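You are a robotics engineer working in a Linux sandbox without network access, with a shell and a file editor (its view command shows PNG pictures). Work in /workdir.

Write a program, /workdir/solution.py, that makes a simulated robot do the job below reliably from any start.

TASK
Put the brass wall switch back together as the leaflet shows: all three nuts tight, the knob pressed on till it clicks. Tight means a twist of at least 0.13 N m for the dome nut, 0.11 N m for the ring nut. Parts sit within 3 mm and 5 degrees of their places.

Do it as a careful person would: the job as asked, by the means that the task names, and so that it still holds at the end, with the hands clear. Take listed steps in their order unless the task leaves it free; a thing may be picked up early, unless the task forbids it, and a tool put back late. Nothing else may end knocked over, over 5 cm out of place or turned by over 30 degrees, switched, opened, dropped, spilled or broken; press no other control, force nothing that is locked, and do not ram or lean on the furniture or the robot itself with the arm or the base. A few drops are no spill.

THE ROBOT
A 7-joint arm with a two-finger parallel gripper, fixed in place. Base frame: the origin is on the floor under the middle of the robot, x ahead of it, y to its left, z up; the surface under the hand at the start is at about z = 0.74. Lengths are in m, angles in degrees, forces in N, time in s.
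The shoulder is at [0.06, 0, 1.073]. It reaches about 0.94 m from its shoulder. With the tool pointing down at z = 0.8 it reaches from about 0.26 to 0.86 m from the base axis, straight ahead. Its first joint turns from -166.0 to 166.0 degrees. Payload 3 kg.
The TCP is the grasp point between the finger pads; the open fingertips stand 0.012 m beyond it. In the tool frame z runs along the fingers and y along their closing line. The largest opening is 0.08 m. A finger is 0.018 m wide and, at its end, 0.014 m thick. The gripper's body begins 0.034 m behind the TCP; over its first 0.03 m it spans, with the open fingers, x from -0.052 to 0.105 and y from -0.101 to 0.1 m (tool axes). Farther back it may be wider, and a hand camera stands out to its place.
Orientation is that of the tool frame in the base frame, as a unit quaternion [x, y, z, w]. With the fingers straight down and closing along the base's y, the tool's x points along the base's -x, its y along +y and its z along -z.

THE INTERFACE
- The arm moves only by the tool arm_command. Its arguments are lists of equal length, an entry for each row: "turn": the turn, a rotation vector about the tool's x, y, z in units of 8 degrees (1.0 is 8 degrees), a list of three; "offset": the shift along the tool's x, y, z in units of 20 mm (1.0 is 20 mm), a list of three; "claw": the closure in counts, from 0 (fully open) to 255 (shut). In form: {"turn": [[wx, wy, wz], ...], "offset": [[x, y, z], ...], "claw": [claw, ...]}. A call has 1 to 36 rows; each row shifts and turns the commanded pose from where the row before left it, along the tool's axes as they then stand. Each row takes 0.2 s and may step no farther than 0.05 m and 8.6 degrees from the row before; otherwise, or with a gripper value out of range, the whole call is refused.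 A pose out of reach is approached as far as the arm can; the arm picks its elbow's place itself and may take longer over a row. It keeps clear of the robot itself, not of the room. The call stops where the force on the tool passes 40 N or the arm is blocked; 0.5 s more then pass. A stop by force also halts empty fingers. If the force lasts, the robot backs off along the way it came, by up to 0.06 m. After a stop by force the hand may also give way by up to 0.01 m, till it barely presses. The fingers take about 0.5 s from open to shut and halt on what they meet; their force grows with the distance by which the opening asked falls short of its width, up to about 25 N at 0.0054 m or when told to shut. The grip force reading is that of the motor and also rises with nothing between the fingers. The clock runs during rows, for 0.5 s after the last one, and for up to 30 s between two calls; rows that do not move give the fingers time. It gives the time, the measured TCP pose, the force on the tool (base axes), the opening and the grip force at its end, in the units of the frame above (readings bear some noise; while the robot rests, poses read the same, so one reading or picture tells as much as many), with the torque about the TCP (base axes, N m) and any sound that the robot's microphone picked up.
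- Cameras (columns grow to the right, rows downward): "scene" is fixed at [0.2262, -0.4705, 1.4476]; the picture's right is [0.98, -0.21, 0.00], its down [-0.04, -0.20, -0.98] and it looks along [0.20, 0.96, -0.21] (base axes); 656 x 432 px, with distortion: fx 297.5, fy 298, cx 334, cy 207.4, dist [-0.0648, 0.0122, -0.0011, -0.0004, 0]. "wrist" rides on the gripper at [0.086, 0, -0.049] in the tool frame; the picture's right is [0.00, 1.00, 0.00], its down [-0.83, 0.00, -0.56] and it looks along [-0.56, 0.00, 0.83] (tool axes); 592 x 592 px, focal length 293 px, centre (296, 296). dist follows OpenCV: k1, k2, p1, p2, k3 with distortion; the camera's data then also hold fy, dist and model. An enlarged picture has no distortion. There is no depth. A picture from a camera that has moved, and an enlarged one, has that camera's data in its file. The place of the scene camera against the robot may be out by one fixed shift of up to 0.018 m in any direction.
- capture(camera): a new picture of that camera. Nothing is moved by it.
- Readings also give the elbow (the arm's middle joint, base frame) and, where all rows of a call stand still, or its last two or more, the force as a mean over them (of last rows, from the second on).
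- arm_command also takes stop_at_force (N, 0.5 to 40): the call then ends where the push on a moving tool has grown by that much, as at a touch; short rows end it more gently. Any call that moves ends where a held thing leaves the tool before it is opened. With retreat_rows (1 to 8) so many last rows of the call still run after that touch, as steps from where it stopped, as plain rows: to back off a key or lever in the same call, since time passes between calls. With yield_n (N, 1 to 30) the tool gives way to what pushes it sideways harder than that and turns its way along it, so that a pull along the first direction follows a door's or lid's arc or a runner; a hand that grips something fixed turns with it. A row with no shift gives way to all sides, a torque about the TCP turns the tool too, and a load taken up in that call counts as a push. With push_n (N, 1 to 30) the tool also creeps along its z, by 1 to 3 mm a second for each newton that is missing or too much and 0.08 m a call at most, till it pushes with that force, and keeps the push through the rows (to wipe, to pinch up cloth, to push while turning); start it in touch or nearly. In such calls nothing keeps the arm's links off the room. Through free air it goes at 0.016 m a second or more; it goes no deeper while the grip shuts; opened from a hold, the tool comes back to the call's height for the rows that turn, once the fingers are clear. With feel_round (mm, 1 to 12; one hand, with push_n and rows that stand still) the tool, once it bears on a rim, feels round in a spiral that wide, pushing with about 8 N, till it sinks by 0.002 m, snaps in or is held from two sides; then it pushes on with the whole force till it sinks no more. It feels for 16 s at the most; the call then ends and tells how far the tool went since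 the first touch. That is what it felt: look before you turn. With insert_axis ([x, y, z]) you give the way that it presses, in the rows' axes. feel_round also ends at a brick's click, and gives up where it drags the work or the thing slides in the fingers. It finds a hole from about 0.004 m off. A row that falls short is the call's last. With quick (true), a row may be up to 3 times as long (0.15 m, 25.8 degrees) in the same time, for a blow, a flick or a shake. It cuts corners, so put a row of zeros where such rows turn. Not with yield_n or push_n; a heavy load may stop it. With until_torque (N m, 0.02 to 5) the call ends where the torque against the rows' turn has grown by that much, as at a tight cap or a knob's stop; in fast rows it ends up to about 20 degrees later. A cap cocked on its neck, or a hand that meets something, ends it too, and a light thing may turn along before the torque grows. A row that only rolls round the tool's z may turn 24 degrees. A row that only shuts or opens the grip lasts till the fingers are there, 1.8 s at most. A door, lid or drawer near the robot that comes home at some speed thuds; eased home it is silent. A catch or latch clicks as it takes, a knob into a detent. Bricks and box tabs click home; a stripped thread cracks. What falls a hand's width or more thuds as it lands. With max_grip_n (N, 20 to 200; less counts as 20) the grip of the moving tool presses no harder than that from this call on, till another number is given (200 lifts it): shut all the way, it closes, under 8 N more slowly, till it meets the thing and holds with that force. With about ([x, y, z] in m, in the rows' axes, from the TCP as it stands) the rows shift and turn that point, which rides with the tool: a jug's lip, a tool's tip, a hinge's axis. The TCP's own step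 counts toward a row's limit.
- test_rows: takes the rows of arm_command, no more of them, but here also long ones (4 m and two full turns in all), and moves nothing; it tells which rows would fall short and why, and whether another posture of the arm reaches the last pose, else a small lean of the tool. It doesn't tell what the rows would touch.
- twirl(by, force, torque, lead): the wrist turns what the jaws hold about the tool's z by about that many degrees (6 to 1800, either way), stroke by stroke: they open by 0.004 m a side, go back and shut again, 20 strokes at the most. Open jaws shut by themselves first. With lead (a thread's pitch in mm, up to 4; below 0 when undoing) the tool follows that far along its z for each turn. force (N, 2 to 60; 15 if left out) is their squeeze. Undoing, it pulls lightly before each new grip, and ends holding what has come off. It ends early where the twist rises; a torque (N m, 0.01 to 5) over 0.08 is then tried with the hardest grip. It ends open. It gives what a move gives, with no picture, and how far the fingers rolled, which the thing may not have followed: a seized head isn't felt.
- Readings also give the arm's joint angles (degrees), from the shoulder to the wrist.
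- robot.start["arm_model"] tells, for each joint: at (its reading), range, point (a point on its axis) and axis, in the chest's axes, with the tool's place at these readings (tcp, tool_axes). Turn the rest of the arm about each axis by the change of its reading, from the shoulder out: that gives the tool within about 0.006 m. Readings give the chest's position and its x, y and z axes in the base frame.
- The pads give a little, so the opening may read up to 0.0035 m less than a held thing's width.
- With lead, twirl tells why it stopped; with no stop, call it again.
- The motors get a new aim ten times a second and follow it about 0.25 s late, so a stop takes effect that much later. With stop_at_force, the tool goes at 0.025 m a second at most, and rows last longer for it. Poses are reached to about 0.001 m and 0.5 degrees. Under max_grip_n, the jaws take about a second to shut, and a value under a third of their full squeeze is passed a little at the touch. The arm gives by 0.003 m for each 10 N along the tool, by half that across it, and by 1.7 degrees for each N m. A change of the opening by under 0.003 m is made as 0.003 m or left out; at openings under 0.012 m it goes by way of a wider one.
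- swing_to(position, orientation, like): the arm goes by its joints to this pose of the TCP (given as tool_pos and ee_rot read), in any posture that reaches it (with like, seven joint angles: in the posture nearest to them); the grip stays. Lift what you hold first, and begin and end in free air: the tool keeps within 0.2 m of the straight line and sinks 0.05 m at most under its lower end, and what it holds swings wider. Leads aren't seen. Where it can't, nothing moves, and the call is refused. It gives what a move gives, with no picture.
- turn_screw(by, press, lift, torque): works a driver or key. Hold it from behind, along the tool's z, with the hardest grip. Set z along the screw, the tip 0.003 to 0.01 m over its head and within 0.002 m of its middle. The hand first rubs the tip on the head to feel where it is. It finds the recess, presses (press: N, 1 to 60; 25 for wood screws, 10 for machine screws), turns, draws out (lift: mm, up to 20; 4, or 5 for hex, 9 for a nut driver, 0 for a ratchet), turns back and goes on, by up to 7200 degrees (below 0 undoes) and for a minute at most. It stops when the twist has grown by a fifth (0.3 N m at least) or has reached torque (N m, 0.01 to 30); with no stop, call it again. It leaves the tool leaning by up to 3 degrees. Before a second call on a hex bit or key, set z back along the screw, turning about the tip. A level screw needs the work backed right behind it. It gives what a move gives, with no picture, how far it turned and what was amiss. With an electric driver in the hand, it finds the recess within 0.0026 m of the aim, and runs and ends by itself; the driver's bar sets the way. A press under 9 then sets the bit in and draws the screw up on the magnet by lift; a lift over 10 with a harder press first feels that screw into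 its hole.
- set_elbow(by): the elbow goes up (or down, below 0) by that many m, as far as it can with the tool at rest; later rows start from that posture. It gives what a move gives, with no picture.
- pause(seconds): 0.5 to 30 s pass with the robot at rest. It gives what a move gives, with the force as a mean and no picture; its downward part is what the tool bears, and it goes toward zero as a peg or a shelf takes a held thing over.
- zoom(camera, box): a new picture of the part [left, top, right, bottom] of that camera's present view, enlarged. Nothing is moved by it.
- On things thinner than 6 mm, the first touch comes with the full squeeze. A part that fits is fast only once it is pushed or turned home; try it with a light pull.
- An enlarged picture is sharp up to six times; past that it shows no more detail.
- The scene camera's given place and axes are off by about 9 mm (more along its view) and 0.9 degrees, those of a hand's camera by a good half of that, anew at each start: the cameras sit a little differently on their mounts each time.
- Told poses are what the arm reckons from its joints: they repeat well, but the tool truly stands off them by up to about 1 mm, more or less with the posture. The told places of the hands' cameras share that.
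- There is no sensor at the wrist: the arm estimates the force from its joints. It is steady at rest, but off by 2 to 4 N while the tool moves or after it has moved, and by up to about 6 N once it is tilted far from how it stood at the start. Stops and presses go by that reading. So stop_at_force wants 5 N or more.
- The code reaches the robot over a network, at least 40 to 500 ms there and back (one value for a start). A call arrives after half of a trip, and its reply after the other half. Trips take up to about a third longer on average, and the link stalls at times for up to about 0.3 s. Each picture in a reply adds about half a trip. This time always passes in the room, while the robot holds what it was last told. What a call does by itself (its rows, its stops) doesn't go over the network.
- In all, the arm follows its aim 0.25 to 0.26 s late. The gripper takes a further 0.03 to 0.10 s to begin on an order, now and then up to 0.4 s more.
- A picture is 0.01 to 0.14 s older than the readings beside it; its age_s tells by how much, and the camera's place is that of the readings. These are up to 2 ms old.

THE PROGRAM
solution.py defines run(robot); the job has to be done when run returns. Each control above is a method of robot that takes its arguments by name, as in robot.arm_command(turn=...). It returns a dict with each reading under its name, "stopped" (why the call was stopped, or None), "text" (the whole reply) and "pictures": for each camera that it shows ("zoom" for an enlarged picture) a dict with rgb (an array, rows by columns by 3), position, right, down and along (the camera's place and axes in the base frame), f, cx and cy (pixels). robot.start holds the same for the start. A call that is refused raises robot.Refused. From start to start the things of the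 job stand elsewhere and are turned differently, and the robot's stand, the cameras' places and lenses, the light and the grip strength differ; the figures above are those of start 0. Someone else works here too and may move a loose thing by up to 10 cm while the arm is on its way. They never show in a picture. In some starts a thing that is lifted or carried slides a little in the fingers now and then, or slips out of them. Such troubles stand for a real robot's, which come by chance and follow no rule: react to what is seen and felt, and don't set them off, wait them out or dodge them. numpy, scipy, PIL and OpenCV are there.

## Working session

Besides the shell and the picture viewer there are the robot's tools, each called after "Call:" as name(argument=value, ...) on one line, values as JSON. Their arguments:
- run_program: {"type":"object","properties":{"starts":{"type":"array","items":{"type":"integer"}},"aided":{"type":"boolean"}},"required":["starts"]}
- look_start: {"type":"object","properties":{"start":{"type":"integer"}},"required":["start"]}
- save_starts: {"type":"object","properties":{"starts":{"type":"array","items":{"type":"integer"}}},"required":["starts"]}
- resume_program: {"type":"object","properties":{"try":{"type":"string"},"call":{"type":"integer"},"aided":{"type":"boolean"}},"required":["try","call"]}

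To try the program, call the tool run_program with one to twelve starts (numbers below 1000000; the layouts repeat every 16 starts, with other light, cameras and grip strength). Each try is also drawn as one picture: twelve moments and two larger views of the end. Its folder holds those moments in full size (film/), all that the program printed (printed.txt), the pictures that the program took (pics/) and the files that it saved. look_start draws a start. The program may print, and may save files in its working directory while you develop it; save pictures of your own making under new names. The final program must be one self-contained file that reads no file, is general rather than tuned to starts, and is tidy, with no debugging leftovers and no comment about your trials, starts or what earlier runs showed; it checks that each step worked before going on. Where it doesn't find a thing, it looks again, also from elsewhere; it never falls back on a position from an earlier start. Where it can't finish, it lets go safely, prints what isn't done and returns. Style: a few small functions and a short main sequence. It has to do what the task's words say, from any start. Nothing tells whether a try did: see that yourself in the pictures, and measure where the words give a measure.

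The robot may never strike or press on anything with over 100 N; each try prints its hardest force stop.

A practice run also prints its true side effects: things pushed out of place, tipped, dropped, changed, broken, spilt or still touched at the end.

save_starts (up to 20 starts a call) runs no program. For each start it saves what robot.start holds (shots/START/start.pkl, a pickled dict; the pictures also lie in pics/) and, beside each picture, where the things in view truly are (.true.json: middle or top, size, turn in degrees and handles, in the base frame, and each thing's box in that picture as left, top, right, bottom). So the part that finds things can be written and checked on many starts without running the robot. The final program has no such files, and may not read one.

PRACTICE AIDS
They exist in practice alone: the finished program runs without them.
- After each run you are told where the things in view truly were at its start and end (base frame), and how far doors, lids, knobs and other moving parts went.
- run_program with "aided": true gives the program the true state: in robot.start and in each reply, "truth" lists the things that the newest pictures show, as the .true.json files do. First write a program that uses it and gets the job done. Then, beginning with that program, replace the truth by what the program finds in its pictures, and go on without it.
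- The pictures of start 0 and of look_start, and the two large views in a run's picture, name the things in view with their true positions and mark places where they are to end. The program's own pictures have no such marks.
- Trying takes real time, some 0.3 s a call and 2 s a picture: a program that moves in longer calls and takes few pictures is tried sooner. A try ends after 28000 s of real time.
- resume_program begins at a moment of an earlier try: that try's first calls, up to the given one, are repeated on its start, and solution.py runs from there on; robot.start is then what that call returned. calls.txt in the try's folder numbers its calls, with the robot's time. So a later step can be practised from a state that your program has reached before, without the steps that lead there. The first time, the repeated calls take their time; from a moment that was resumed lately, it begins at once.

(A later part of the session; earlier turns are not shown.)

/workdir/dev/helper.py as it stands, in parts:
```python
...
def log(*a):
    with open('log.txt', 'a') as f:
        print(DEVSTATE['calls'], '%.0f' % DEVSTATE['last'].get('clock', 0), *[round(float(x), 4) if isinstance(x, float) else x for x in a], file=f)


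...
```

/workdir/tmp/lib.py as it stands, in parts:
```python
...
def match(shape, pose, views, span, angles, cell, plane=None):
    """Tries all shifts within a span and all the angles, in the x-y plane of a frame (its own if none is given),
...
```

Call:
run_program(starts=[0,1,2,3,5,6,7,8,10,11,12,13], aided=true)

```text
start 0: the program ran to its end; ended at 1047 s after 506 calls; force stops 0; side effects: none; picture: runs/020_start0/film.png
truly, at the start (base frame, m): switch grid middle [0.227, 0.677, 0.744], turned 51.0 degrees; rocker switch middle [0.3, 0.531, 0.759], turned 118.0 degrees; rocker switch middle [0.308, 0.387, 0.759], turned -137.0 degrees; dimmer module middle [0.551, 0.47, 0.766], turned -57.0 degrees; pilot lamp middle [0.38, 0.591, 0.759], turned 115.0 degrees; brass cover plate middle [0.719, 0.221, 0.746], turned 36.0 degrees; dome nut middle [0.365, 0.44, 0.747], turned 166.0 degrees; dome nut middle [0.279, 0.448, 0.747], turned 37.0 degrees; ring nut middle [0.596, 0.348, 0.744], turned -143.0 degrees; dimmer knob middle [0.566, 0.188, 0.75], turned 117.0 degrees
truly, at the end (base frame, m): switch grid middle [0.488, 0.432, 0.787], turned 135.0 degrees; rocker switch middle [0.455, 0.465, 0.79], turned 135.0 degrees; rocker switch middle [0.477, 0.443, 0.79], turned -45.0 degrees; brass cover plate middle [0.488, 0.432, 0.797], turned -45.0 degrees; dome nut middle [0.541, 0.378, 0.811], turned 34.0 degrees; dome nut middle [0.434, 0.485, 0.811], turned -68.0 degrees; dimmer knob middle [0.499, 0.421, 0.817], turned -65.0 degrees; leaflet middle [0.642, 0.591, 0.873], turned -45.0 degrees
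Setback: the knob isn't seen in its place
Setback: no knob was found
Setback: no knob was found
Setback: no knob was found
Setback: no knob was found
Setback: no knob was found
Not done: fit_part knob

start 1: the program ran to its end; ended at 415 s after 141 calls; force stops 0; side effects: none; picture: runs/020_start1/film.png
truly, at the start (base frame, m): switch grid middle [0.33, 0.497, 0.744], turned -133.0 degrees; rocker switch middle [0.422, 0.698, 0.759], turned -70.0 degrees; rocker switch middle [0.476, 0.41, 0.759], turned -60.0 degrees; dimmer module middle [0.406, 0.316, 0.766], turned -149.0 degrees; pilot lamp middle [0.657, 0.251, 0.759], turned 23.0 degrees; brass cover plate middle [0.854, 0.21, 0.746], turned 26.0 degrees; dome nut middle [0.353, 0.356, 0.747], turned -17.0 degrees; dome nut middle [0.807, 0.324, 0.747], turned -41.0 degrees; ring nut middle [0.685, 0.348, 0.744], turned 49.0 degrees; dimmer knob middle [0.547, 0.325, 0.75], turned -65.0 degrees
truly, at the end (base frame, m): switch grid middle [0.421, 0.481, 0.752], turned -89.0 degrees; rocker switch middle [0.422, 0.698, 0.759], turned -70.0 degrees; rocker switch middle [0.476, 0.41, 0.759], turned -60.0 degrees; dimmer module middle [0.406, 0.316, 0.766], turned -149.0 degrees; pilot lamp middle [0.657, 0.251, 0.759], turned 23.0 degrees; brass cover plate middle [0.854, 0.21, 0.746], turned 26.0 degrees; dome nut middle [0.353, 0.356, 0.747], turned -17.0 degrees; dome nut middle [0.807, 0.324, 0.747], turned -41.0 degrees; ring nut middle [0.685, 0.348, 0.744], turned 49.0 degrees; dimmer knob middle [0.547, 0.325, 0.75], turned -65.0 degrees; leaflet middle [0.727, 0.6, 0.873], turned -45.0 degrees
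Setback: a part slipped out of the fingers
Setback: the grid isn't where it was seen
Setback: the grid isn't where it was seen
Setback: the grid isn't where it was seen
Setback: the grid isn't where it was seen
Setback: the grid isn't where it was seen
Not done: fit_part grid, fit_part rocker, fit_part rocker, fit_part dimmer, fit_part lamp, fit_part plate, fit_part ring, tighten ring, fit_part dome, tighten dome, fit_part dome, tighten dome, fit_part knob

start 2: the program ran to its end; ended at 1020 s after 487 calls; force stops 0; side effects: none; picture: runs/020_start2/film.png
truly, at the start (base frame, m): switch grid middle [0.276, 0.772, 0.744], turned 152.0 degrees; rocker switch middle [0.277, 0.452, 0.759], turned 127.0 degrees; rocker switch middle [0.304, 0.517, 0.759], turned -91.0 degrees; dimmer module middle [0.369, 0.363, 0.766], turned -129.0 degrees; pilot lamp middle [0.482, 0.282, 0.759], turned 84.0 degrees; brass cover plate middle [0.665, 0.206, 0.746], turned 70.0 degrees; dome nut middle [0.599, 0.377, 0.747], turned -120.0 degrees; dome nut middle [0.564, 0.541, 0.747], turned 142.0 degrees; ring nut middle [0.656, 0.421, 0.744], turned -105.0 degrees; dimmer knob middle [0.425, 0.422, 0.75], turned 30.0 degrees
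truly, at the end (base frame, m): switch grid middle [0.488, 0.503, 0.787], turned -45.0 degrees; rocker switch middle [0.455, 0.535, 0.79], turned 135.0 degrees; rocker switch middle [0.477, 0.513, 0.79], turned -45.0 degrees; pilot lamp middle [0.521, 0.47, 0.79], turned 135.0 degrees; brass cover plate middle [0.488, 0.502, 0.797], turned -45.0 degrees; dome nut middle [0.434, 0.556, 0.811], turned 16.0 degrees; dome nut middle [0.542, 0.448, 0.811], turned 38.0 degrees; dimmer knob middle [0.499, 0.492, 0.817], turned 137.0 degrees; leaflet middle [0.605, 0.687, 0.873], turned -45.0 degrees
Setback: the knob isn't seen in its place
Setback: there is no way to grasp the knob
Setback: there is no way to grasp the knob
Setback: there is no way to grasp the knob
Setback: there is no way to grasp the knob
Setback: no knob was found
Not done: fit_part knob

start 3: the program ran to its end; ended at 473 s after 146 calls; force stops 0; side effects: none; picture: runs/020_start3/film.png
truly, at the start (base frame, m): switch grid middle [0.784, 0.164, 0.744], turned 48.0 degrees; rocker switch middle [0.7, 0.31, 0.759], turned 138.0 degrees; rocker switch middle [0.658, 0.062, 0.759], turned -123.0 degrees; dimmer module middle [0.569, 0.091, 0.766], turned 97.0 degrees; pilot lamp middle [0.675, -0.241, 0.759], turned -153.0 degrees; brass cover plate middle [0.832, -0.247, 0.746], turned -87.0 degrees; dome nut middle [0.549, 0.0, 0.747], turned 133.0 degrees; dome nut middle [0.631, -0.17, 0.747], turned -70.0 degrees; dimmer knob middle [0.674, -0.087, 0.75], turned 34.0 degrees
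truly, at the end (base frame, m): switch grid middle [0.784, 0.164, 0.744], turned 48.0 degrees; rocker switch middle [0.7, 0.31, 0.759], turned 138.0 degrees; rocker switch middle [0.658, 0.062, 0.759], turned -123.0 degrees; dimmer module middle [0.569, 0.091, 0.766], turned 97.0 degrees; pilot lamp middle [0.675, -0.241, 0.759], turned -153.0 degrees; brass cover plate middle [0.832, -0.247, 0.746], turned -87.0 degrees; dome nut middle [0.549, 0.0, 0.747], turned 133.0 degrees; dome nut middle [0.631, -0.17, 0.747], turned -70.0 degrees; ring nut middle [0.811, 0.054, 0.749], turned -116.0 degrees; dimmer knob middle [0.674, -0.087, 0.75], turned 34.0 degrees; leaflet middle [0.989, -0.04, 0.873], turned -90.0 degrees
Setback: a part slipped out of the fingers
Setback: the ring isn't where it was seen
Setback: the ring isn't where it was seen
Setback: the ring isn't where it was seen
Setback: the ring isn't where it was seen
Setback: the ring isn't where it was seen
Not done: fit_part grid, fit_part rocker, fit_part rocker, fit_part dimmer, fit_part lamp, fit_part plate, fit_part ring, tighten ring, fit_part dome, tighten dome, fit_part dome, tighten dome, fit_part knob

start 5: the program ran to its end; ended at 1131 s after 477 calls; force stops 0; side effects: none; picture: runs/020_start5/film.png
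truly, at the start (base frame, m): switch grid middle [0.449, 0.706, 0.744], turned -59.0 degrees; rocker switch middle [0.375, 0.616, 0.759], turned -22.0 degrees; rocker switch middle [0.382, 0.404, 0.759], turned 154.0 degrees; dimmer module middle [0.614, 0.555, 0.766], turned -43.0 degrees; pilot lamp middle [0.48, 0.452, 0.759], turned 148.0 degrees; brass cover plate middle [0.841, 0.273, 0.746], turned -15.0 degrees; dome nut middle [0.557, 0.62, 0.747], turned 17.0 degrees; dome nut middle [0.706, 0.374, 0.747], turned -32.0 degrees; ring nut middle [0.765, 0.385, 0.744], turned 161.0 degrees; dimmer knob middle [0.76, 0.451, 0.75], turned -75.0 degrees
truly, at the end (base frame, m): switch grid middle [0.275, 0.601, 0.744], turned -118.0 degrees; rocker switch middle [0.375, 0.616, 0.759], turned -22.0 degrees; rocker switch middle [0.382, 0.404, 0.759], turned 154.0 degrees; dimmer module middle [0.614, 0.555, 0.766], turned -43.0 degrees; pilot lamp middle [0.48, 0.452, 0.759], turned 148.0 degrees; brass cover plate middle [0.841, 0.273, 0.746], turned -15.0 degrees; dome nut middle [0.557, 0.62, 0.747], turned 17.0 degrees; dome nut middle [0.706, 0.374, 0.747], turned -32.0 degrees; ring nut middle [0.765, 0.385, 0.744], turned 161.0 degrees; dimmer knob middle [0.76, 0.451, 0.75], turned -75.0 degrees
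Setback: the grid couldn't be taken upright
Setback: the grid couldn't be taken upright
Setback: the grid couldn't be taken upright
Setback: a part slipped out of the fingers
Setback: the grid couldn't be taken upright
Setback: the grid couldn't be taken upright
Not done: fit_part grid, fit_part rocker, fit_part rocker, fit_part dimmer, fit_part lamp, fit_part plate, fit_part ring, tighten ring, fit_part dome, tighten dome, fit_part dome, tighten dome, fit_part knob

start 6: the program ran to its end; ended at 1179 s after 571 calls; force stops 0; side effects: none; picture: runs/020_start6/film.png
truly, at the start (base frame, m): switch grid middle [0.397, 0.656, 0.744], turned -75.0 degrees; rocker switch middle [0.197, 0.636, 0.759], turned 96.0 degrees; rocker switch middle [0.461, 0.375, 0.759], turned 111.0 degrees; dimmer module middle [0.53, 0.565, 0.766], turned 137.0 degrees; pilot lamp middle [0.41, 0.426, 0.759], turned 62.0 degrees; brass cover plate middle [0.715, 0.312, 0.746], turned 48.0 degrees; dome nut middle [0.626, 0.448, 0.747], turned 30.0 degrees; dome nut middle [0.71, 0.193, 0.747], turned -68.0 degrees; ring nut middle [0.342, 0.46, 0.744], turned -10.0 degrees; dimmer knob middle [0.592, 0.329, 0.75], turned -122.0 degrees
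truly, at the end (base frame, m): switch grid middle [0.523, 0.466, 0.787], turned 135.0 degrees; rocker switch middle [0.512, 0.477, 0.79], turned 135.0 degrees; rocker switch middle [0.49, 0.499, 0.79], turned 135.0 degrees; pilot lamp middle [0.556, 0.433, 0.79], turned 135.0 degrees; brass cover plate middle [0.522, 0.466, 0.797], turned -45.0 degrees; dome nut middle [0.47, 0.52, 0.811], turned -65.0 degrees; dome nut middle [0.577, 0.413, 0.811], turned -19.0 degrees; dimmer knob middle [0.53, 0.464, 0.82], turned 40.0 degrees; leaflet middle [0.692, 0.635, 0.873], turned -45.0 degrees
Setback: the hand met something on its way to the grid
Setback: a part slipped out of the fingers
Setback: the knob isn't seen in its place
Setback: the knob isn't where it was seen
Setback: no knob was found
Setback: no knob was found
Not done: fit_part knob

start 7: the program ran to its end; ended at 1180 s after 495 calls; force stops 0; side effects: none; picture: runs/020_start7/film.png
truly, at the start (base frame, m): switch grid middle [0.216, 0.585, 0.744], turned -64.0 degrees; rocker switch middle [0.393, 0.462, 0.759], turned 49.0 degrees; rocker switch middle [0.476, 0.309, 0.759], turned 93.0 degrees; dimmer module middle [0.464, 0.391, 0.766], turned 144.0 degrees; pilot lamp middle [0.672, 0.416, 0.759], turned 36.0 degrees; brass cover plate middle [0.718, 0.237, 0.746], turned -38.0 degrees; dome nut middle [0.577, 0.266, 0.747], turned 105.0 degrees; dome nut middle [0.403, 0.317, 0.747], turned 165.0 degrees; ring nut middle [0.467, 0.244, 0.744], turned 94.0 degrees; dimmer knob middle [0.55, 0.552, 0.75], turned 135.0 degrees; leaflet middle [0.638, 0.683, 0.873], turned -44.0 degrees
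truly, at the end (base frame, m): switch grid middle [0.488, 0.503, 0.787], turned -45.0 degrees; rocker switch middle [0.455, 0.536, 0.79], turned 135.0 degrees; rocker switch middle [0.477, 0.514, 0.79], turned 135.0 degrees; brass cover plate middle [0.488, 0.502, 0.797], turned -46.0 degrees; dome nut middle [0.542, 0.448, 0.811], turned 0.0 degrees; dome nut middle [0.434, 0.556, 0.811], turned 76.0 degrees; dimmer knob middle [0.499, 0.492, 0.817], turned -116.0 degrees; leaflet middle [0.638, 0.683, 0.873], turned -44.0 degrees
Setback: the knob isn't seen in its place
Setback: no knob was found
Setback: no knob was found
Setback: no knob was found
Setback: no knob was found
Setback: no knob was found
Not done: fit_part knob

start 8: the program ran to its end; ended at 1318 s after 508 calls; force stops 0; side effects: none; picture: runs/020_start8/film.png
truly, at the start (base frame, m): switch grid middle [0.4, 0.754, 0.744], turned -84.0 degrees; rocker switch middle [0.313, 0.64, 0.759], turned -8.0 degrees; rocker switch middle [0.39, 0.493, 0.759], turned 27.0 degrees; dimmer module middle [0.465, 0.444, 0.766], turned 6.0 degrees; pilot lamp middle [0.51, 0.598, 0.759], turned -58.0 degrees; brass cover plate middle [0.758, 0.278, 0.746], turned -101.0 degrees; dome nut middle [0.681, 0.519, 0.747], turned -135.0 degrees; dome nut middle [0.471, 0.368, 0.747], turned 43.0 degrees; ring nut middle [0.577, 0.352, 0.744], turned 89.0 degrees; dimmer knob middle [0.558, 0.277, 0.75], turned 103.0 degrees
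truly, at the end (base frame, m): switch grid middle [0.594, 0.467, 0.787], turned -46.0 degrees; rocker switch middle [0.582, 0.478, 0.79], turned 134.0 degrees; rocker switch middle [0.561, 0.5, 0.79], turned 134.0 degrees; pilot lamp middle [0.626, 0.434, 0.79], turned -46.0 degrees; brass cover plate middle [0.593, 0.467, 0.797], turned -45.0 degrees; dome nut middle [0.54, 0.521, 0.811], turned -139.0 degrees; dome nut middle [0.648, 0.413, 0.811], turned -63.0 degrees; dimmer knob middle [0.604, 0.456, 0.817], turned -89.0 degrees; leaflet middle [0.763, 0.636, 0.873], turned -45.0 degrees
Setback: the arm didn't get where it was sent
Setback: the arm didn't get where it was sent
Setback: the fingers closed on 0 mm instead of the ring
Setback: the knob isn't seen in its place
Setback: no knob was found
Setback: no knob was found
Not done: fit_part knob

start 10: the program ran to its end; ended at 1369 s after 661 calls; force stops 0; side effects: none; picture: runs/020_start10/film.png
truly, at the start (base frame, m): switch grid middle [0.479, 0.631, 0.744], turned -49.0 degrees; rocker switch middle [0.465, 0.458, 0.759], turned -158.0 degrees; rocker switch middle [0.35, 0.461, 0.759], turned 86.0 degrees; dimmer module middle [0.74, 0.425, 0.766], turned 9.0 degrees; pilot lamp middle [0.416, 0.409, 0.759], turned -144.0 degrees; brass cover plate middle [0.867, 0.192, 0.746], turned 137.0 degrees; dome nut middle [0.634, 0.274, 0.747], turned 38.0 degrees; dome nut middle [0.752, 0.274, 0.747], turned 25.0 degrees; ring nut middle [0.545, 0.392, 0.744], turned -111.0 degrees; dimmer knob middle [0.697, 0.233, 0.75], turned 152.0 degrees
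truly, at the end (base frame, m): switch grid middle [0.629, 0.432, 0.787], turned -45.0 degrees; rocker switch middle [0.597, 0.465, 0.79], turned -45.0 degrees; rocker switch middle [0.619, 0.443, 0.79], turned 135.0 degrees; dimmer module middle [0.64, 0.422, 0.797], turned 134.0 degrees; pilot lamp middle [0.662, 0.399, 0.79], turned -45.0 degrees; brass cover plate middle [0.629, 0.431, 0.797], turned -45.0 degrees; dome nut middle [0.576, 0.485, 0.811], turned -146.0 degrees; dome nut middle [0.677, 0.397, 0.812], turned -164.0 degrees; ring nut middle [0.64, 0.422, 0.807], turned 78.0 degrees; dimmer knob middle [0.697, 0.233, 0.75], turned 152.0 degrees; leaflet middle [0.798, 0.6, 0.873], turned -45.0 degrees
Setback: a part slipped out of the fingers
Setback: the dome wouldn't go onto its seat
Setback: the dome wouldn't go onto its seat
Setback: the dome isn't seen in its place
Setback: the leaflet isn't seen in its place
Setback: the leaflet isn't seen in its place
Not done: tighten dome, fit_part knob

start 11: the program ran to its end; ended at 1212 s after 531 calls; force stops 0; side effects: none; picture: runs/020_start11/film.png
truly, at the start (base frame, m): switch grid middle [0.411, 0.687, 0.744], turned 37.0 degrees; rocker switch middle [0.531, 0.684, 0.759], turned -105.0 degrees; rocker switch middle [0.488, 0.529, 0.759], turned -55.0 degrees; dimmer module middle [0.636, 0.609, 0.766], turned -151.0 degrees; pilot lamp middle [0.244, 0.684, 0.759], turned 26.0 degrees; brass cover plate middle [0.84, 0.355, 0.746], turned 118.0 degrees; dome nut middle [0.45, 0.592, 0.747], turned -133.0 degrees; dome nut middle [0.754, 0.237, 0.747], turned -8.0 degrees; ring nut middle [0.564, 0.343, 0.744], turned 97.0 degrees; dimmer knob middle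 [0.451, 0.45, 0.75], turned -105.0 degrees
truly, at the end (base frame, m): switch grid middle [0.594, 0.538, 0.787], turned 135.0 degrees; rocker switch middle [0.562, 0.571, 0.79], turned -45.0 degrees; rocker switch middle [0.583, 0.549, 0.79], turned -45.0 degrees; brass cover plate middle [0.594, 0.538, 0.797], turned -45.0 degrees; dome nut middle [0.648, 0.484, 0.811], turned -111.0 degrees; dimmer knob middle [0.606, 0.527, 0.817], turned 73.0 degrees; leaflet middle [0.763, 0.706, 0.873], turned -45.0 degrees
Setback: the knob isn't seen in its place
Setback: no knob was found
Setback: no knob was found
Setback: no knob was found
Setback: no knob was found
Setback: no knob was found
Not done: fit_part knob

start 12: the program ran to its end; ended at 997 s after 423 calls; force stops 0; side effects: none; picture: runs/020_start12/film.png
truly, at the start (base frame, m): switch grid middle [0.231, 0.68, 0.744], turned 37.0 degrees; rocker switch middle [0.341, 0.575, 0.759], turned -63.0 degrees; rocker switch middle [0.294, 0.36, 0.759], turned -161.0 degrees; dimmer module middle [0.405, 0.387, 0.766], turned 112.0 degrees; pilot lamp middle [0.562, 0.282, 0.759], turned -60.0 degrees; brass cover plate middle [0.756, 0.284, 0.746], turned 174.0 degrees; dome nut middle [0.575, 0.103, 0.747], turned -65.0 degrees; dome nut middle [0.334, 0.482, 0.747], turned -90.0 degrees; ring nut middle [0.376, 0.46, 0.744], turned -169.0 degrees; dimmer knob middle [0.545, 0.15, 0.75], turned -125.0 degrees
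truly, at the end (base frame, m): switch grid middle [0.488, 0.431, 0.787], turned 135.0 degrees; rocker switch middle [0.456, 0.464, 0.79], turned -45.0 degrees; rocker switch middle [0.477, 0.442, 0.79], turned -45.0 degrees; pilot lamp middle [0.521, 0.398, 0.79], turned -45.0 degrees; brass cover plate middle [0.488, 0.431, 0.797], turned -45.0 degrees; dome nut middle [0.542, 0.378, 0.811], turned -177.0 degrees; dome nut middle [0.434, 0.485, 0.811], turned 143.0 degrees; dimmer knob middle [0.499, 0.421, 0.817], turned 52.0 degrees; leaflet middle [0.588, 0.621, 0.873], turned -43.0 degrees
The switch is together.

start 13: the program ran to its end; ended at 1274 s after 526 calls; force stops 0; side effects: none; picture: runs/020_start13/film.png
truly, at the start (base frame, m): switch grid middle [0.264, 0.753, 0.744], turned 131.0 degrees; rocker switch middle [0.425, 0.599, 0.759], turned 106.0 degrees; rocker switch middle [0.465, 0.19, 0.759], turned 32.0 degrees; dimmer module middle [0.168, 0.536, 0.766], turned -179.0 degrees; pilot lamp middle [0.394, 0.374, 0.759], turned -24.0 degrees; brass cover plate middle [0.642, 0.231, 0.746], turned 134.0 degrees; dome nut middle [0.441, 0.348, 0.747], turned -155.0 degrees; dome nut middle [0.531, 0.122, 0.747], turned -1.0 degrees; ring nut middle [0.428, 0.249, 0.744], turned 49.0 degrees; dimmer knob middle [0.547, 0.376, 0.75], turned -145.0 degrees
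truly, at the end (base frame, m): switch grid middle [0.453, 0.467, 0.787], turned 135.0 degrees; rocker switch middle [0.442, 0.478, 0.79], turned 135.0 degrees; rocker switch middle [0.42, 0.5, 0.79], turned 135.0 degrees; pilot lamp middle [0.485, 0.434, 0.79], turned 135.0 degrees; brass cover plate middle [0.452, 0.467, 0.797], turned -45.0 degrees; dome nut middle [0.506, 0.413, 0.811], turned 6.0 degrees; dome nut middle [0.399, 0.52, 0.811], turned -97.0 degrees; dimmer knob middle [0.464, 0.456, 0.817], turned 23.0 degrees; leaflet middle [0.621, 0.627, 0.873], turned -44.0 degrees
Setback: the knob isn't seen in its place
Setback: no knob was found
Setback: no knob was found
Setback: no knob was found
Setback: no knob was found
Setback: no knob was found
Not done: fit_part knob
```

```bash
cd /workdir && for s in 0 1 2 3 5 6 7 8 10 11 12 13; do echo "== $s"; grep -h "SLIP\|AFTER\|EXTRA\|slid\|inspect knob" runs/020_start$s/log.txt | cut -c1-130 | head -9; done; sed -n '/fit_part knob/,/inspect/p' runs/020_start12/log.txt | cut -c1-130
```

```text
== 0
430 900 inspect knob 0.29 [ 0.5  0.7 -0.5 -0.  -0.  -0.4] T[ 0.1 -0.3 -4.8] y-65 t0
== 1
50 115 EXTRA {'heard': 'thud'}
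50 115 SLIP at [-103.   -56.6  130.1]
55 122 AFTER switch grid [-132.5  -62.3   11.8] yaw -89.0 tilt 16 [0.74, 0.764]
== 2
411 869 inspect knob 0.24 [-0.8  0.5 -1.3 -0.   0.   0.3] T[ 0.3 -0.  -5. ] y137 t0
== 3
51 129 EXTRA {'heard': 'thud'}
51 129 SLIP at [-135.9   40.1  130.3]
56 135 AFTER ring nut [-94.   61.8   9.1] yaw -116.0 tilt 90 [0.737, 0.761]
== 5
318 759 SLIP at [-318.5  -89.1  131.3]
323 770 AFTER switch grid [-317.5  -87.4    3.9] yaw -88.0 tilt 0 [0.74, 0.748]
400 954 AFTER switch grid [-319.6  -89.5    3.9] yaw -88.0 tilt 0 [0.74, 0.748]
== 6
120 290 slid 0.96 [ 0.1  0.  -4.2  0.  -0.6  0.1]
122 292 SLIP at [  0.1  -0.6 103.5]
127 300 AFTER switch grid [  6.3 -67.8  13.5] yaw -44.0 tilt 18 [0.74, 0.767]
127 300 AFTER rocker switch [  25.9 -124.4   19.5] yaw 112.0 tilt 0 [0.74, 0.778]
127 300 AFTER pilot lamp [ -49.  -111.4   19.5] yaw 55.0 tilt 0 [0.74, 0.778]
151 375 slid 0.89 [ 0.   1.8  9.2 17.9  0.   0.2]
254 534 slid 0.75 [-0.4 -1.3 -4.9 -3.9  0.1  0. ]
512 1077 slid 0.86 [ 1.   0.3 -4.5  0.   0.5  0.1]
522 1091 inspect knob 0.24 [ 0.2  0.7 -0.4 -0.   0.   0.6] T[-2.9  6.  -1.1] y40 t46
== 7
284 653 slid 0.37 [-3.  -0.5  0.8  0.1 14.3 -0. ]
419 1012 inspect knob 0.19 [-0.9  0.6 -0.9 -0.   0.   0.1] T[ 0.9 -0.1 -4.8] y-116 t0
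== 8
44 127 EXTRA {'out of reach, approached as far as the arm can': 'row 14 (row 14: the arm is stretched; short by 0.002 m and 7.0 de
64 200 EXTRA {'out of reach, approached as far as the arm can': 'row 14 (row 14: the arm is stretched; short by 0.002 m and 7.0 de
110 336 slid 0.94 [ 1.2  0.3 -5.2  0.   0.7  0. ]
477 1247 inspect knob 0.15 [-0.4  1.8 -0.7 -0.  -0.   0.2] T[-1.7 -0.7 -4.6] y-89 t0
== 10
97 216 slid 0.72 [ 0.1 -0.  -1.7  0.2 -0.4 -0.5]
137 300 slid 0.73 [ 0.1 -0.4 -3.7 -0.1 -0.2 -0.1]
297 665 EXTRA {'heard': 'thud'}
297 665 SLIP at [168.  -21.4 130.4]
388 897 slid 0.39 [ 1.2 -0.1  0.3  0.2  0.9  0. ]
396 908 slid 0.53 [-1.5  0.2  2.1 -0.1 -8.8  0. ]
483 1055 slid 0.5 [ 0.6  0.4  0.7  0.3  0.  -0. ]
554 1161 AFTER switch grid [ 0.5  0.  47. ] yaw -45.0 tilt 0 [0.783, 0.791]
554 1161 AFTER rocker switch [-45.4   0.8  50. ] yaw -45.0 tilt 0 [0.771, 0.809]
== 11
455 1051 inspect knob 0.27 [ 0.3  1.1 -1.7 -0.  -0.   0.1] T[-0.1  0.3 -3.8] y73 t0
== 12
422 995 inspect knob 0.38 [ 0.1  0.8 -0.9 -0.  -0.   0.2] T[-0.9  0.7 -4.3] y52 t0
== 13
450 1100 inspect knob 0.23 [-0.6 -0.1 -0.9 -0.  -0.  -0.5] T[ 1.4 -1.1 -4.3] y23 t0
399 953 ===== fit_part knob
402 957 check knob 0.9 [-0.7 -0.1  0. ]
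402 957 grasp knob (0, 0, 0, 8, 49.0, 279) 16.0 T[ 0.3  0.  -0.2] y-125 t0
406 967 down [ 0.  -0.3 -0.3  0.   0.  -0. ] 
407 968 width 0.0262 43.6
412 978 load knob 0.83 [ 0.4  0.4 -0.2  0.1  0.1 -0. ] 0.0262 T[-0.6  1.2  0.1] y52 t0
413 978 refit dimmer 0.91 [ 0.1 -0.8 -0.   0.   0.  -0. ] T[-0.7  0.1  0.7] y133 t0
415 981 entry [ -0.5   0.1 -14.3  -0.   -0.    0.1] 
416 984 lower -2.0 [-1.4, 0.2, 0.8] False
417 988 lower -3.2 [-6.4, -3.2, 13.6] False
419 991 short [ 0.   0.1  6.5 -0.1  0.2 -0. ] None
422 995 inspect knob 0.38 [ 0.1  0.8 -0.9 -0.  -0.   0.2] T[-0.9  0.7 -4.3] y52 t0
```

```bash
cd /workdir && for s in 0 1 2 3 5 6 7 8 10 11 12 13; do echo -n "s$s: "; grep -h " width " runs/020_start$s/log.txt | awk '{printf "%s ", $5}' | cut -c1-60; echo; done; echo "== 5"; grep -v "survey\|leaflet" runs/020_start5/log.txt | sed -n 7,24p | cut -c1-120; echo "== 8"; grep -v "survey\|leaflet\|sight" runs/020_start8/log.txt | sed -n 2,22p | cut -c1-200; echo "== 6"; grep -B5 -A1 "met something" runs/020_start6/log.txt | cut -c1-150
```

```text
s0: 25.0 24.4 25.0 24.8 24.9 25.6 25.1 25.3 25.1 24.7 24.6 24.9 

s1: 39.3 

s2: 35.8 35.9 36.5 36.1 35.8 36.7 35.4 36.2 36.0 35.7 35.8 36.0 

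s3: 23.2 

s5: 26.5 25.8 26.5 26.2 26.1 26.0 26.1 26.3 26.0 26.1 25.6 25.8 

s6: 44.0 43.9 44.2 44.3 44.2 43.9 43.5 44.3 44.1 44.0 44.0 44.0 

s7: 37.2 37.0 37.0 37.1 37.3 37.4 37.2 37.2 37.4 37.4 37.7 36.5 

s8: 28.3 28.3 27.9 27.7 27.7 27.9 27.4 28.1 21.4 28.1 28.3 28.8 

s10: 43.2 43.1 42.6 43.1 42.6 43.3 43.1 43.1 43.1 42.6 43.2 42.9 

s11: 24.4 24.7 24.8 25.4 24.6 25.1 25.6 24.3 24.6 24.8 25.2 24.5 

s12: 43.9 44.3 43.5 44.1 43.9 44.5 43.6 43.7 44.7 44.4 44.0 43.6 

s13: 43.1 43.3 42.9 42.5 42.9 43.2 43.2 43.5 42.7 43.2 42.5 42.9 

== 5
13 35 sight 0.8 [592.2 475.  749.8]
26 64 mount [ 5.4 -2.4 10.1 -0.1  0.3  0.1] [593.4 466.6 740.1] -44.9528 [0.7 0.7 0.8 0.8 0.8 0.8 0.8 0.8]
41 94 ===== fit_part grid
45 128 check grid 0.93 [0.1 0.  0.1]
45 128 grasp grid (0, 90, 16, 8.5, 22.0, 26) 10.8 T[ 0.7  0.3 -0.1] y-59 t0
49 141 down [ 1.  -0.1  0.4 -0.   0.   0.2] 
50 142 width 0.0071 26.5
51 144 set down grid [-320.   -90.   136.2]
55 149 load grid 0.92 [-0.3  0.3  0.1 -0.3 -0.   0.3] 0.0071 T[1.4 0.1 0.4] y-88 t0
57 155 lower 0.3 [0.3, -1.0, 5.6] False
62 162 check grid 0.99 [ 0.6 -0.2  0.2]
62 162 grasp grid (0, 90, 0, 8.5, 19.5, 114) 13.0 T[ 0.4  0.4 -0.1] y-89 t0
66 174 down [-0.8 -0.6 -1.6 -0.   0.1  0.2] 
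67 176 width 0.0071 25.8
68 177 set down grid [-320.   -90.   136.2]
72 182 load grid 0.93 [-0.   0.9 -0.3 -0.2  0.   0. ] 0.0071 T[0.3 0.5 0.2] y-89 t0
74 188 lower -0.3 [-0.6, 0.1, 2.6] True
78 192 check grid 0.99 [ 0.1 -0.2 -0.1]
== 8
39 85 early dome -inf 3.3281
43 122 check dome 0.88 [-0.3  0.3 -0. ]
44 127 EXTRA {'out of reach, approached as far as the arm can': 'row 14 (row 14: the arm is stretched; short by 0.002 m and 7.0 degrees)'}
44 127 short [  2.   -0.3  -1.3  -3.2   9.4 -90.2] None
44 127 SETBACK the arm didn't get where it was sent
59 159 early dome -inf 3.3537
63 196 check dome 0.82 [-0.4  0.4 -0. ]
64 200 EXTRA {'out of reach, approached as far as the arm can': 'row 14 (row 14: the arm is stretched; short by 0.002 m and 7.0 degrees)'}
64 200 short [  3.4   0.6   0.5  -3.3   9.4 -90. ] None
64 200 SETBACK the arm didn't get where it was sent
79 232 early dome -inf 3.317
83 268 check dome 0.88 [0.  0.1 0. ]
83 268 grasp dome (0, 270, 16, 8, 1.3, 29) 3.2 T[ 0.   0.7 -0.8] y-135 t0
87 280 down [ 0.2 -0.9  0.8  0.1  0.2 -0.1] 
88 281 width 0.0168 28.3
89 283 set down dome [160.  -70.   90.2]
93 295 load dome 0.91 [-0.6  0.9 -0.1 -0.1 -0.1 -0. ] 0.0168 T[ 0.2  0.3 -0.4] y-44 t0
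95 302 lower 0.1 [1.6, -1.9, 1.3] True
97 305 ===== fit_part grid
100 313 check grid 0.96 [-0.4 -0.   0.1]
100 313 grasp grid (0, 0, -24, 10, 10.9, 23) 9.5 T[-0.   1.8 -0.3] y-84 t0
== 6
63 177 lower -0.0 [-0.8, -2.3, 4.1] False
65 179 ===== fit_part grid
68 184 check grid 0.95 [-1.6 -0.9  0. ]
69 186 grasp grid (0, 0, 0, 10, 12.3, 53) 16.0 T[ 1.6 -0.3  0.5] y-75 t0
73 195 down [-0.4 -1.3 -6.5 -0.2 -0.  -0. ] stopped in row 12: the force on the tool changed by as much as was asked; the commanded pose now lies on t
73 195 SETBACK the hand met something on its way to the grid
88 221 leaflet [ -0.4 143.2   0.1] 0.96
```

```bash
cd /workdir && echo "== 10"; sed -n '/^29[0-9] /,/^48[0-9] /p' runs/020_start10/log.txt | grep -v "stroke\|leaflet\|refit\|entry\|width\|down \[" | cut -c1-110 | head -48; echo "== 7"; sed -n '/^28[0-9] /,/^30[0-9] /p' runs/020_start7/log.txt | cut -c1-110 | head -12; echo "== 6"; sed -n '/^51[0-9] /,/^523 /p' runs/020_start6/log.txt | cut -c1-110 | head -9
```

```text
== 10
297 665 EXTRA {'heard': 'thud'}
297 665 STOPPED stopped in row 4: the held thing left the tool; the commanded pose is now the measured one [-1
297 665 SLIP at [168.  -21.4 130.4]
297 665 SETBACK a part slipped out of the fingers
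312 695 survey knob 0.94 0.75 [187.7 -91.5  -0. ] 
312 695 survey dome 0.85 0.59 [ 113.9 -107.5   -0. ] 
312 695 survey dome 0.62 0.51 [210.3 -23.9  -0. ] 
312 695 ===== fit_part dome
315 704 check dome 0.97 [ 0.1 -0.4 -0. ]
315 704 grasp dome (0, 75, 0, 8, 15.8, 153) 16.0 
325 727 load dome 0.58 [ 0.2 -1.1 -0.   0.3  0.   0. ] 0.0166 
329 733 lower 0.4 [-1.3, -0.1, 0.4] True
330 741 started [-4.4, -2.4, -1.9]  
332 744 ===== tighten dome
337 750 inspect dome 0.62 [ 0.4 -0.   4.4 -0.  -0.  -0.1] 
337 750 left 4.3775 4
347 789 inspect dome 0.57 [ 0.4  0.   1.7 -0.   0.  -0.1] 
347 789 left 1.7124 2
355 813 inspect dome 0.6 [ 0.5 -0.2  0.6 -0.   0.  -0.1] 
355 813 left 0.6017 0
374 867 inspect dome 0.68 [ 0.4  0.3  0.  -0.   0.  -0.1] 
374 867 left at last 0.002
374 867 ===== fit_part dome
377 872 check dome 0.89 [ 1.3 -0.8  0. ]
378 874 grasp dome (0, 0, 0, 8, 13.0, 41) 16.0 
388 897 load dome 0.38 [ 1.2 -0.1  0.2  0.   0.3  0. ] 0.017 T[ 2.8  1.3 -0.5] y-66 t180
388 897 slid 0.39 [ 1.2 -0.1  0.3  0.2  0.9  0. ]
392 904 lower 1.7 [-1.3, -0.5, -0.1] True
396 908 load dome 0.43 [-0.2  0.  -0.  -0.  -0.  -0. ] 0.017 T[ 2.9  1.3 -0.2] y-66 t179
396 908 slid 0.53 [-1.5  0.2  2.1 -0.1 -8.8  0. ]
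400 915 lower 4.3 [-1.1, -0.5, 0.3] True
403 918 load dome 0.51 [ 0.6 -0.2  0.  -0.  -0.  -0. ] 0.017 T[ 1.7 -0.  -2.3] y-67 t172
407 924 lower 4.0 [-2.4, -0.4, -0.2] True
411 928 load dome 0.53 [-0.1 -0.  -0.1 -0.  -0.1 -0. ] 0.017 T[ 1.5 -0.3 -2.7] y-67 t172
415 934 lower 4.1 [-0.4, -0.1, 1.2] True
418 937 load dome 0.52 [-0.1 -0.1 -0.1 -0.  -0.1 -0. ] 0.017 T[ 1.7  0.4 -2.3] y-66 t172
422 943 lower 3.8 [-0.7, -0.7, -0.2] True
426 947 load dome 0.54 [ 0.1 -0.2 -0.   0.  -0.1 -0. ] 0.017 T[ 2.1 -0.2 -2.2] y-66 t172
430 954 lower 3.9 [-2.0, 0.4, -0.5] True
434 957 load dome 0.52 [-0.1  0.2 -0.  -0.  -0.1  0. ] 0.017 T[ 1.8  0.4 -2.1] y-66 t172
438 964 lower 3.8 [-1.6, 0.5, 0.6] True
442 968 load dome 0.56 [ 0.1 -0.2 -0.1  0.  -0.1 -0. ] 0.017 T[ 1.4  0.5 -2.6] y-66 t172
446 974 lower 3.9 [-0.5, -1.1, 0.5] True
446 974 SETBACK the dome wouldn't go onto its seat
446 974 set down dome [ 120.  -130.   -98.1]
450 980 load dome 0.53 [-0.1 -0.2 -0.   0.  -0.1 -0. ] 0.017 T[ 2.1 -0.  -2. ] y-66 t172
452 986 lower 2.2 [-1.0, -0.6, 0.6] True
469 1022 survey knob 0.95 0.75 [187.6 -91.5  -0. ] 
== 7
284 653 load dome 0.44 [ 0.3 -0.7 -0.1  0.1 -0.  -0. ] 0.0166 T[ 0.6 -0.8 -1.6] y93 t0
284 653 slid 0.37 [-3.  -0.5  0.8  0.1 14.3 -0. ]
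285 653 refit box 0.81 [-0.4  0.3 -0.  -0.  -0.  -0. ] 
287 658 entry [ 0.3 -0.3 -9.2 -0.2 -0.2 -0. ] 
288 660 lower 0.7 [-1.1, -0.5, 0.6] True
289 668 started [1.9, -1.4, -1.2]  T[ 0.5 -0.2 -1.9] y173 t0
291 671 ===== tighten dome
296 677 inspect dome 0.76 [ 0.2  0.3  3.9 -0.   0.  -0. ] T[ 0.2  0.2 -0.1] y173 t0
296 677 left 3.888 4
299 689 stroke T[ 0.2  0.2 -1.1] y-106 t0
300 696 stroke T[ 0.2  0.2 -1.1] y-27 t0
== 6
512 1077 load knob 0.35 [-0.4  0.2 -0.  -0.   0.  -0. ] 0.0256 T[-0.9  2.1 -3.6] y43 t1
512 1077 slid 0.86 [ 1.   0.3 -4.5  0.   0.5  0.1]
513 1077 refit dimmer 0.5 [-0.   0.1 -0.  -0.  -0.   0. ] T[ 0.1 -2.9  1.9] y135 t0
515 1080 entry [ -0.2  -0.1 -14.2  -0.2   0.   -0.1] 
516 1082 lower -2.3 [1.7, -0.7, -0.6] False
517 1086 lower 5.4 [0.9, -2.5, 4.2] True
522 1091 inspect knob 0.24 [ 0.2  0.7 -0.4 -0.   0.   0.6] T[-2.9  6.  -1.1] y40 t46
522 1091 SETBACK the knob isn't seen in its place
527 1096 AFTER switch grid [ 3.  -0.6 47.5] yaw 135.0 tilt 0 [0.783, 0.791]
```

```bash
cd /workdir && cat > dev/stat.py <<'E'
import re,sys,glob,collections,numpy as np
np.set_printoptions(precision=2,suppress=True,linewidth=170)
D=collections.defaultdict(list)
for f in sorted(sum((glob.glob(f'/workdir/runs/{p}_start*/log.txt') for p in sys.argv[1:]),[])):
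    for l in open(f):
        m=re.match(r'(\d+) \d+ (refit|inspect|load|check) (\w+) ([\d.]+) \[(.*?)\](?:.*?T\[(.*?)\] y\S+ t(\d+))?',l)
        if m:
            if m[7] and int(m[7])>10: continue
            D[m[2],m[3]].append((float(m[4]),np.array(m[5].split(),float),np.array(m[6].split(),float) if m[6] else np.full(3,np.nan),f.split('/')[-2][4:]+':'+m[1]))
for k,v in sorted(D.items()):
    sh=np.array([x[0] for x in v]); st=np.array([x[1][:3] for x in v]); T=np.array([x[2] for x in v])
    bad=[x[3][5:] for x in v if np.nanmax(np.r_[abs(x[2]),0])>1.8 and x[0]>0.45]
    print(*k,len(v),'share',np.percentile(sh,[0,10,50]),'step',st.mean(0),st.std(0),'T',np.nanmean(T,0) if np.isfinite(T).any() else '',np.nanstd(T,0) if np.isfinite(T).any() else '',*bad[:5])
E
python dev/stat.py 020; grep -h "dimmer" runs/020_start6/log.txt | cut -c1-120; grep -B4 "closed on 0" runs/020_start8/log.txt | cut -c1-120;  grep -A5 "closed on 0" runs/020_start8/log.txt | cut -c1-120; grep "survey ring" runs/020_start8/log.txt | cut -c1-100
```

```text
check dimmer 15 share [0.81 0.81 0.84] step [0.01 0.05 0.07] [0.7  0.55 0.36] T  
check dome 27 share [0.82 0.86 0.96] step [0.06 0.08 0.  ] [0.97 0.68 0.  ] T  
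check grid 43 share [0.37 0.41 0.99] step [ 0.09 -0.38 -0.01] [0.6  0.76 0.2 ] T  
check knob 11 share [0.21 0.74 0.89] step [-0.58 -0.2   0.  ] [1.45 0.69 0.  ] T  
check lamp 10 share [0.9  0.9  0.94] step [-0.17 -0.08  0.14] [0.49 0.46 0.36] T  
check plate 11 share [0.9  0.91 0.97] step [ 0.07 -0.2   0.01] [0.6  0.48 0.09] T  
check ring 19 share [0.32 0.38 0.75] step [-0.12 -0.36  0.  ] [1.1  0.95 0.  ] T  
check rocker 21 share [0.49 0.61 0.78] step [-0.16  0.04 -0.04] [0.45 0.69 0.27] T  
inspect dimmer 9 share [0.64 0.66 0.77] step [ 0.16  0.99 -0.41] [0.63 0.53 0.24] T [ 0.29 -0.33  0.58] [0.54 0.64 0.6 ] 6:280
inspect dome 67 share [0.53 0.59 0.66] step [0.04 0.03 1.66] [0.65 0.3  1.64] T [ 0.39 -0.2  -0.23] [0.63 0.65 0.8 ] 13:323 6:414 6:431 6:446
inspect grid 9 share [0.92 0.92 0.96] step [ 0.29  0.29 -0.61] [0.51 0.4  0.22] T [0.18 0.13 0.28] [0.57 0.54 0.55]
inspect knob 7 share [0.15 0.17 0.24] step [-0.26  0.77 -0.99] [0.52 0.54 0.37] T [-0.   -0.17 -4.51] [0.97 0.56 0.38]
inspect lamp 9 share [0.87 0.88 0.91] step [ 0.32  0.96 -0.3 ] [0.53 0.63 0.34] T [ 0.23 -0.39  0.74] [0.62 0.53 0.72] 6:303
inspect leaflet 4 share [0.24 0.25 0.63] step [-75.45 143.68 -31.65] [ 0.05  0.29 31.7 ] T  
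inspect plate 9 share [0.9  0.92 0.95] step [-0.19  0.41 -0.5 ] [0.45 0.5  0.32] T [ 0.41 -0.28  0.17] [0.45 0.56 0.67]
inspect ring 32 share [0.41 0.47 0.52] step [-0.08  0.52  2.91] [0.6  0.66 3.06] T [ 0.39 -0.24  0.17] [0.64 0.55 0.6 ] 6:351
inspect rocker 18 share [0.7  0.72 0.79] step [ 0.16  0.77 -0.28] [0.5  0.65 0.29] T [ 0.23 -0.24  0.19] [0.66 0.62 0.64]
load dimmer 15 share [0.28 0.5  0.76] step [ 0.12  0.11 -0.03] [0.37 0.28 0.18] T [ 0.11 -0.35 -0.57] [0.6  0.59 1.21]
load dome 22 share [0.44 0.52 0.64] step [ 0.14 -0.06 -0.08] [0.43 0.43 0.1 ] T [ 0.   -0.36 -0.44] [0.61 0.76 0.7 ]
load grid 38 share [0.23 0.8  0.93] step [-0.01  0.19 -0.22] [0.28 0.24 0.24] T [ 0.31  0.09 -0.26] [0.56 0.44 2.1 ]
load knob 10 share [0.35 0.72 0.8 ] step [-0.2   0.03 -0.22] [0.57 0.36 0.24] T [-0.06  0.29 -0.48] [0.7  0.99 1.09]
load lamp 10 share [0.7  0.73 0.78] step [0.12 0.09 0.28] [0.45 0.26 0.22] T [ 0.18 -0.36  0.22] [0.67 0.73 0.58]
load plate 11 share [0.77 0.87 0.94] step [-0.11 -0.11 -0.34] [0.35 0.25 0.21] T [ 0.22 -0.25  0.14] [0.68 0.54 0.6 ]
load ring 12 share [0.67 0.68 0.73] step [ 0.11 -0.05  0.02] [0.3  0.18 0.14] T [-0.19 -0.74 -0.33] [0.61 0.63 0.53] 13:226
load rocker 21 share [0.29 0.6  0.7 ] step [ 0.35  0.15 -0.12] [0.38 0.26 0.26] T [ 0.26 -0.22 -0.07] [0.64 0.54 0.47]
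refit box 60 share [0.28 0.6  0.85] step [0.13 0.11 0.  ] [0.35 0.18 0.  ] T  
refit dimmer 17 share [0.5  0.69 0.84] step [ 0.07 -0.1   0.  ] [0.23 0.43 0.  ] T [-0.09 -0.37  0.57] [0.72 0.95 0.61] 6:340 6:513 8:468
refit grid 36 share [0.56 0.88 0.95] step [0.06 0.11 0.01] [0.44 0.23 0.1 ] T [ 0.27 -0.05  0.25] [0.54 0.63 0.51]
47 119 survey dimmer 0.87 0.51 [-65.   73.8   1.5] T[ 2.9 -1.7  1. ] y137 t0
88 221 survey dimmer 0.88 0.51 [-65.4  73.5   1.6] T[ 3.3 -1.8  1. ] y137 t0
137 319 survey dimmer 0.88 0.5 [-65.3  74.    1.7] T[ 3.  -2.1  1. ] y137 t0
240 514 ===== fit_part dimmer
243 517 check dimmer 0.82 [ 1.7 -0.7  0.1]
244 518 grasp dimmer (0, 90, 8, 8, 11.8, 34) 12.2 T[ 2.2 -0.5  1. ] y137 t0
250 528 set down dimmer [-180.   -50.   -28.2]
254 534 load dimmer 0.4 [-0.3  0.2  0.  -0.3 -0.1 -0. ] 0.0257 T[ 0.5 -0.8 -2.9] y107 t2
261 546 check dimmer 0.86 [-0.5 -0.2  0.4]
261 546 grasp dimmer (0, 180, 0, 8, 20.3, 158) 16.0 T[ 1.1 -0.3  1. ] y107 t0
271 561 load dimmer 0.77 [-0.  -0.   0.2 -0.2  0.8 -0. ] 0.041 T[ 0.3 -0.8  0. ] y135 t1
280 576 inspect dimmer 0.84 [ 0.1  0.5 -0.9 -0.2  0.5  0.6] T[ 1.1 -0.8  1.9] y136 t0
340 677 refit dimmer 0.89 [ 0.4 -0.6  0.   0.  -0.   0. ] T[ 0.3 -1.1  1.9] y135 t0
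513 1077 refit dimmer 0.5 [-0.   0.1 -0.  -0.  -0.   0. ] T[ 0.1 -2.9  1.9] y135 t0
527 1096 AFTER dimmer module [17.9 -1.4 57.5] yaw 135.0 tilt 0 [0.771, 0.823]
527 1096 AFTER dimmer knob [ 9.4  2.9 80.5] yaw 40.0 tilt 46 [0.8, 0.84]
249 623 check ring 0.77 [-0.2 -0.5  0. ]
249 623 grasp ring (0, 90, 0, 8, 7.5, 164) 15.3 T[ 0.5  1.  -0.3] y89 t0
253 634 down [-0.5 -0.2 -0.7  0.1  0.   0.1] 
254 635 width 0.0 21.4
254 635 SETBACK the fingers closed on 0 mm instead of the ring
254 635 SETBACK the fingers closed on 0 mm instead of the ring
269 666 leaflet [  0.1 143.4  -0. ] 0.88
269 666 survey knob 0.97 0.69 [ 109.  -160.1   -0. ] T[ 0.4  1.2 -0.3] y103 t0
269 666 survey dome 0.8 0.62 [160.3 -69.2  -0. ] T[-0.1  1.1 -0.8] y-45 t0
269 666 survey dome 0.94 0.56 [ -16.4 -157.     0. ] T[-0.1  1.3 -0.8] y43 t0
269 666 survey ring 0.74 0.3 [ -14.5 -124.3    0. ] T[ 0.5  0.5 -0.3] y84 t0
39 85 survey ring 0.67 0.31 [ 69.6 -93.3  -0. ] T[ 0.1  1.  -0.3] y89 t0
59 159 survey ring 0.68 0.32 [ 69.6 -93.3   0. ] T[ 0.   1.  -0.3] y89 t0
79 232 survey ring 0.6 0.33 [ 69.6 -93.1   0. ] T[-0.1  0.9 -0.3] y89 t0
269 666 survey ring 0.74 0.3 [ -14.5 -124.3    0. ] T[ 0.5  0.5 -0.3] y84 t0
```

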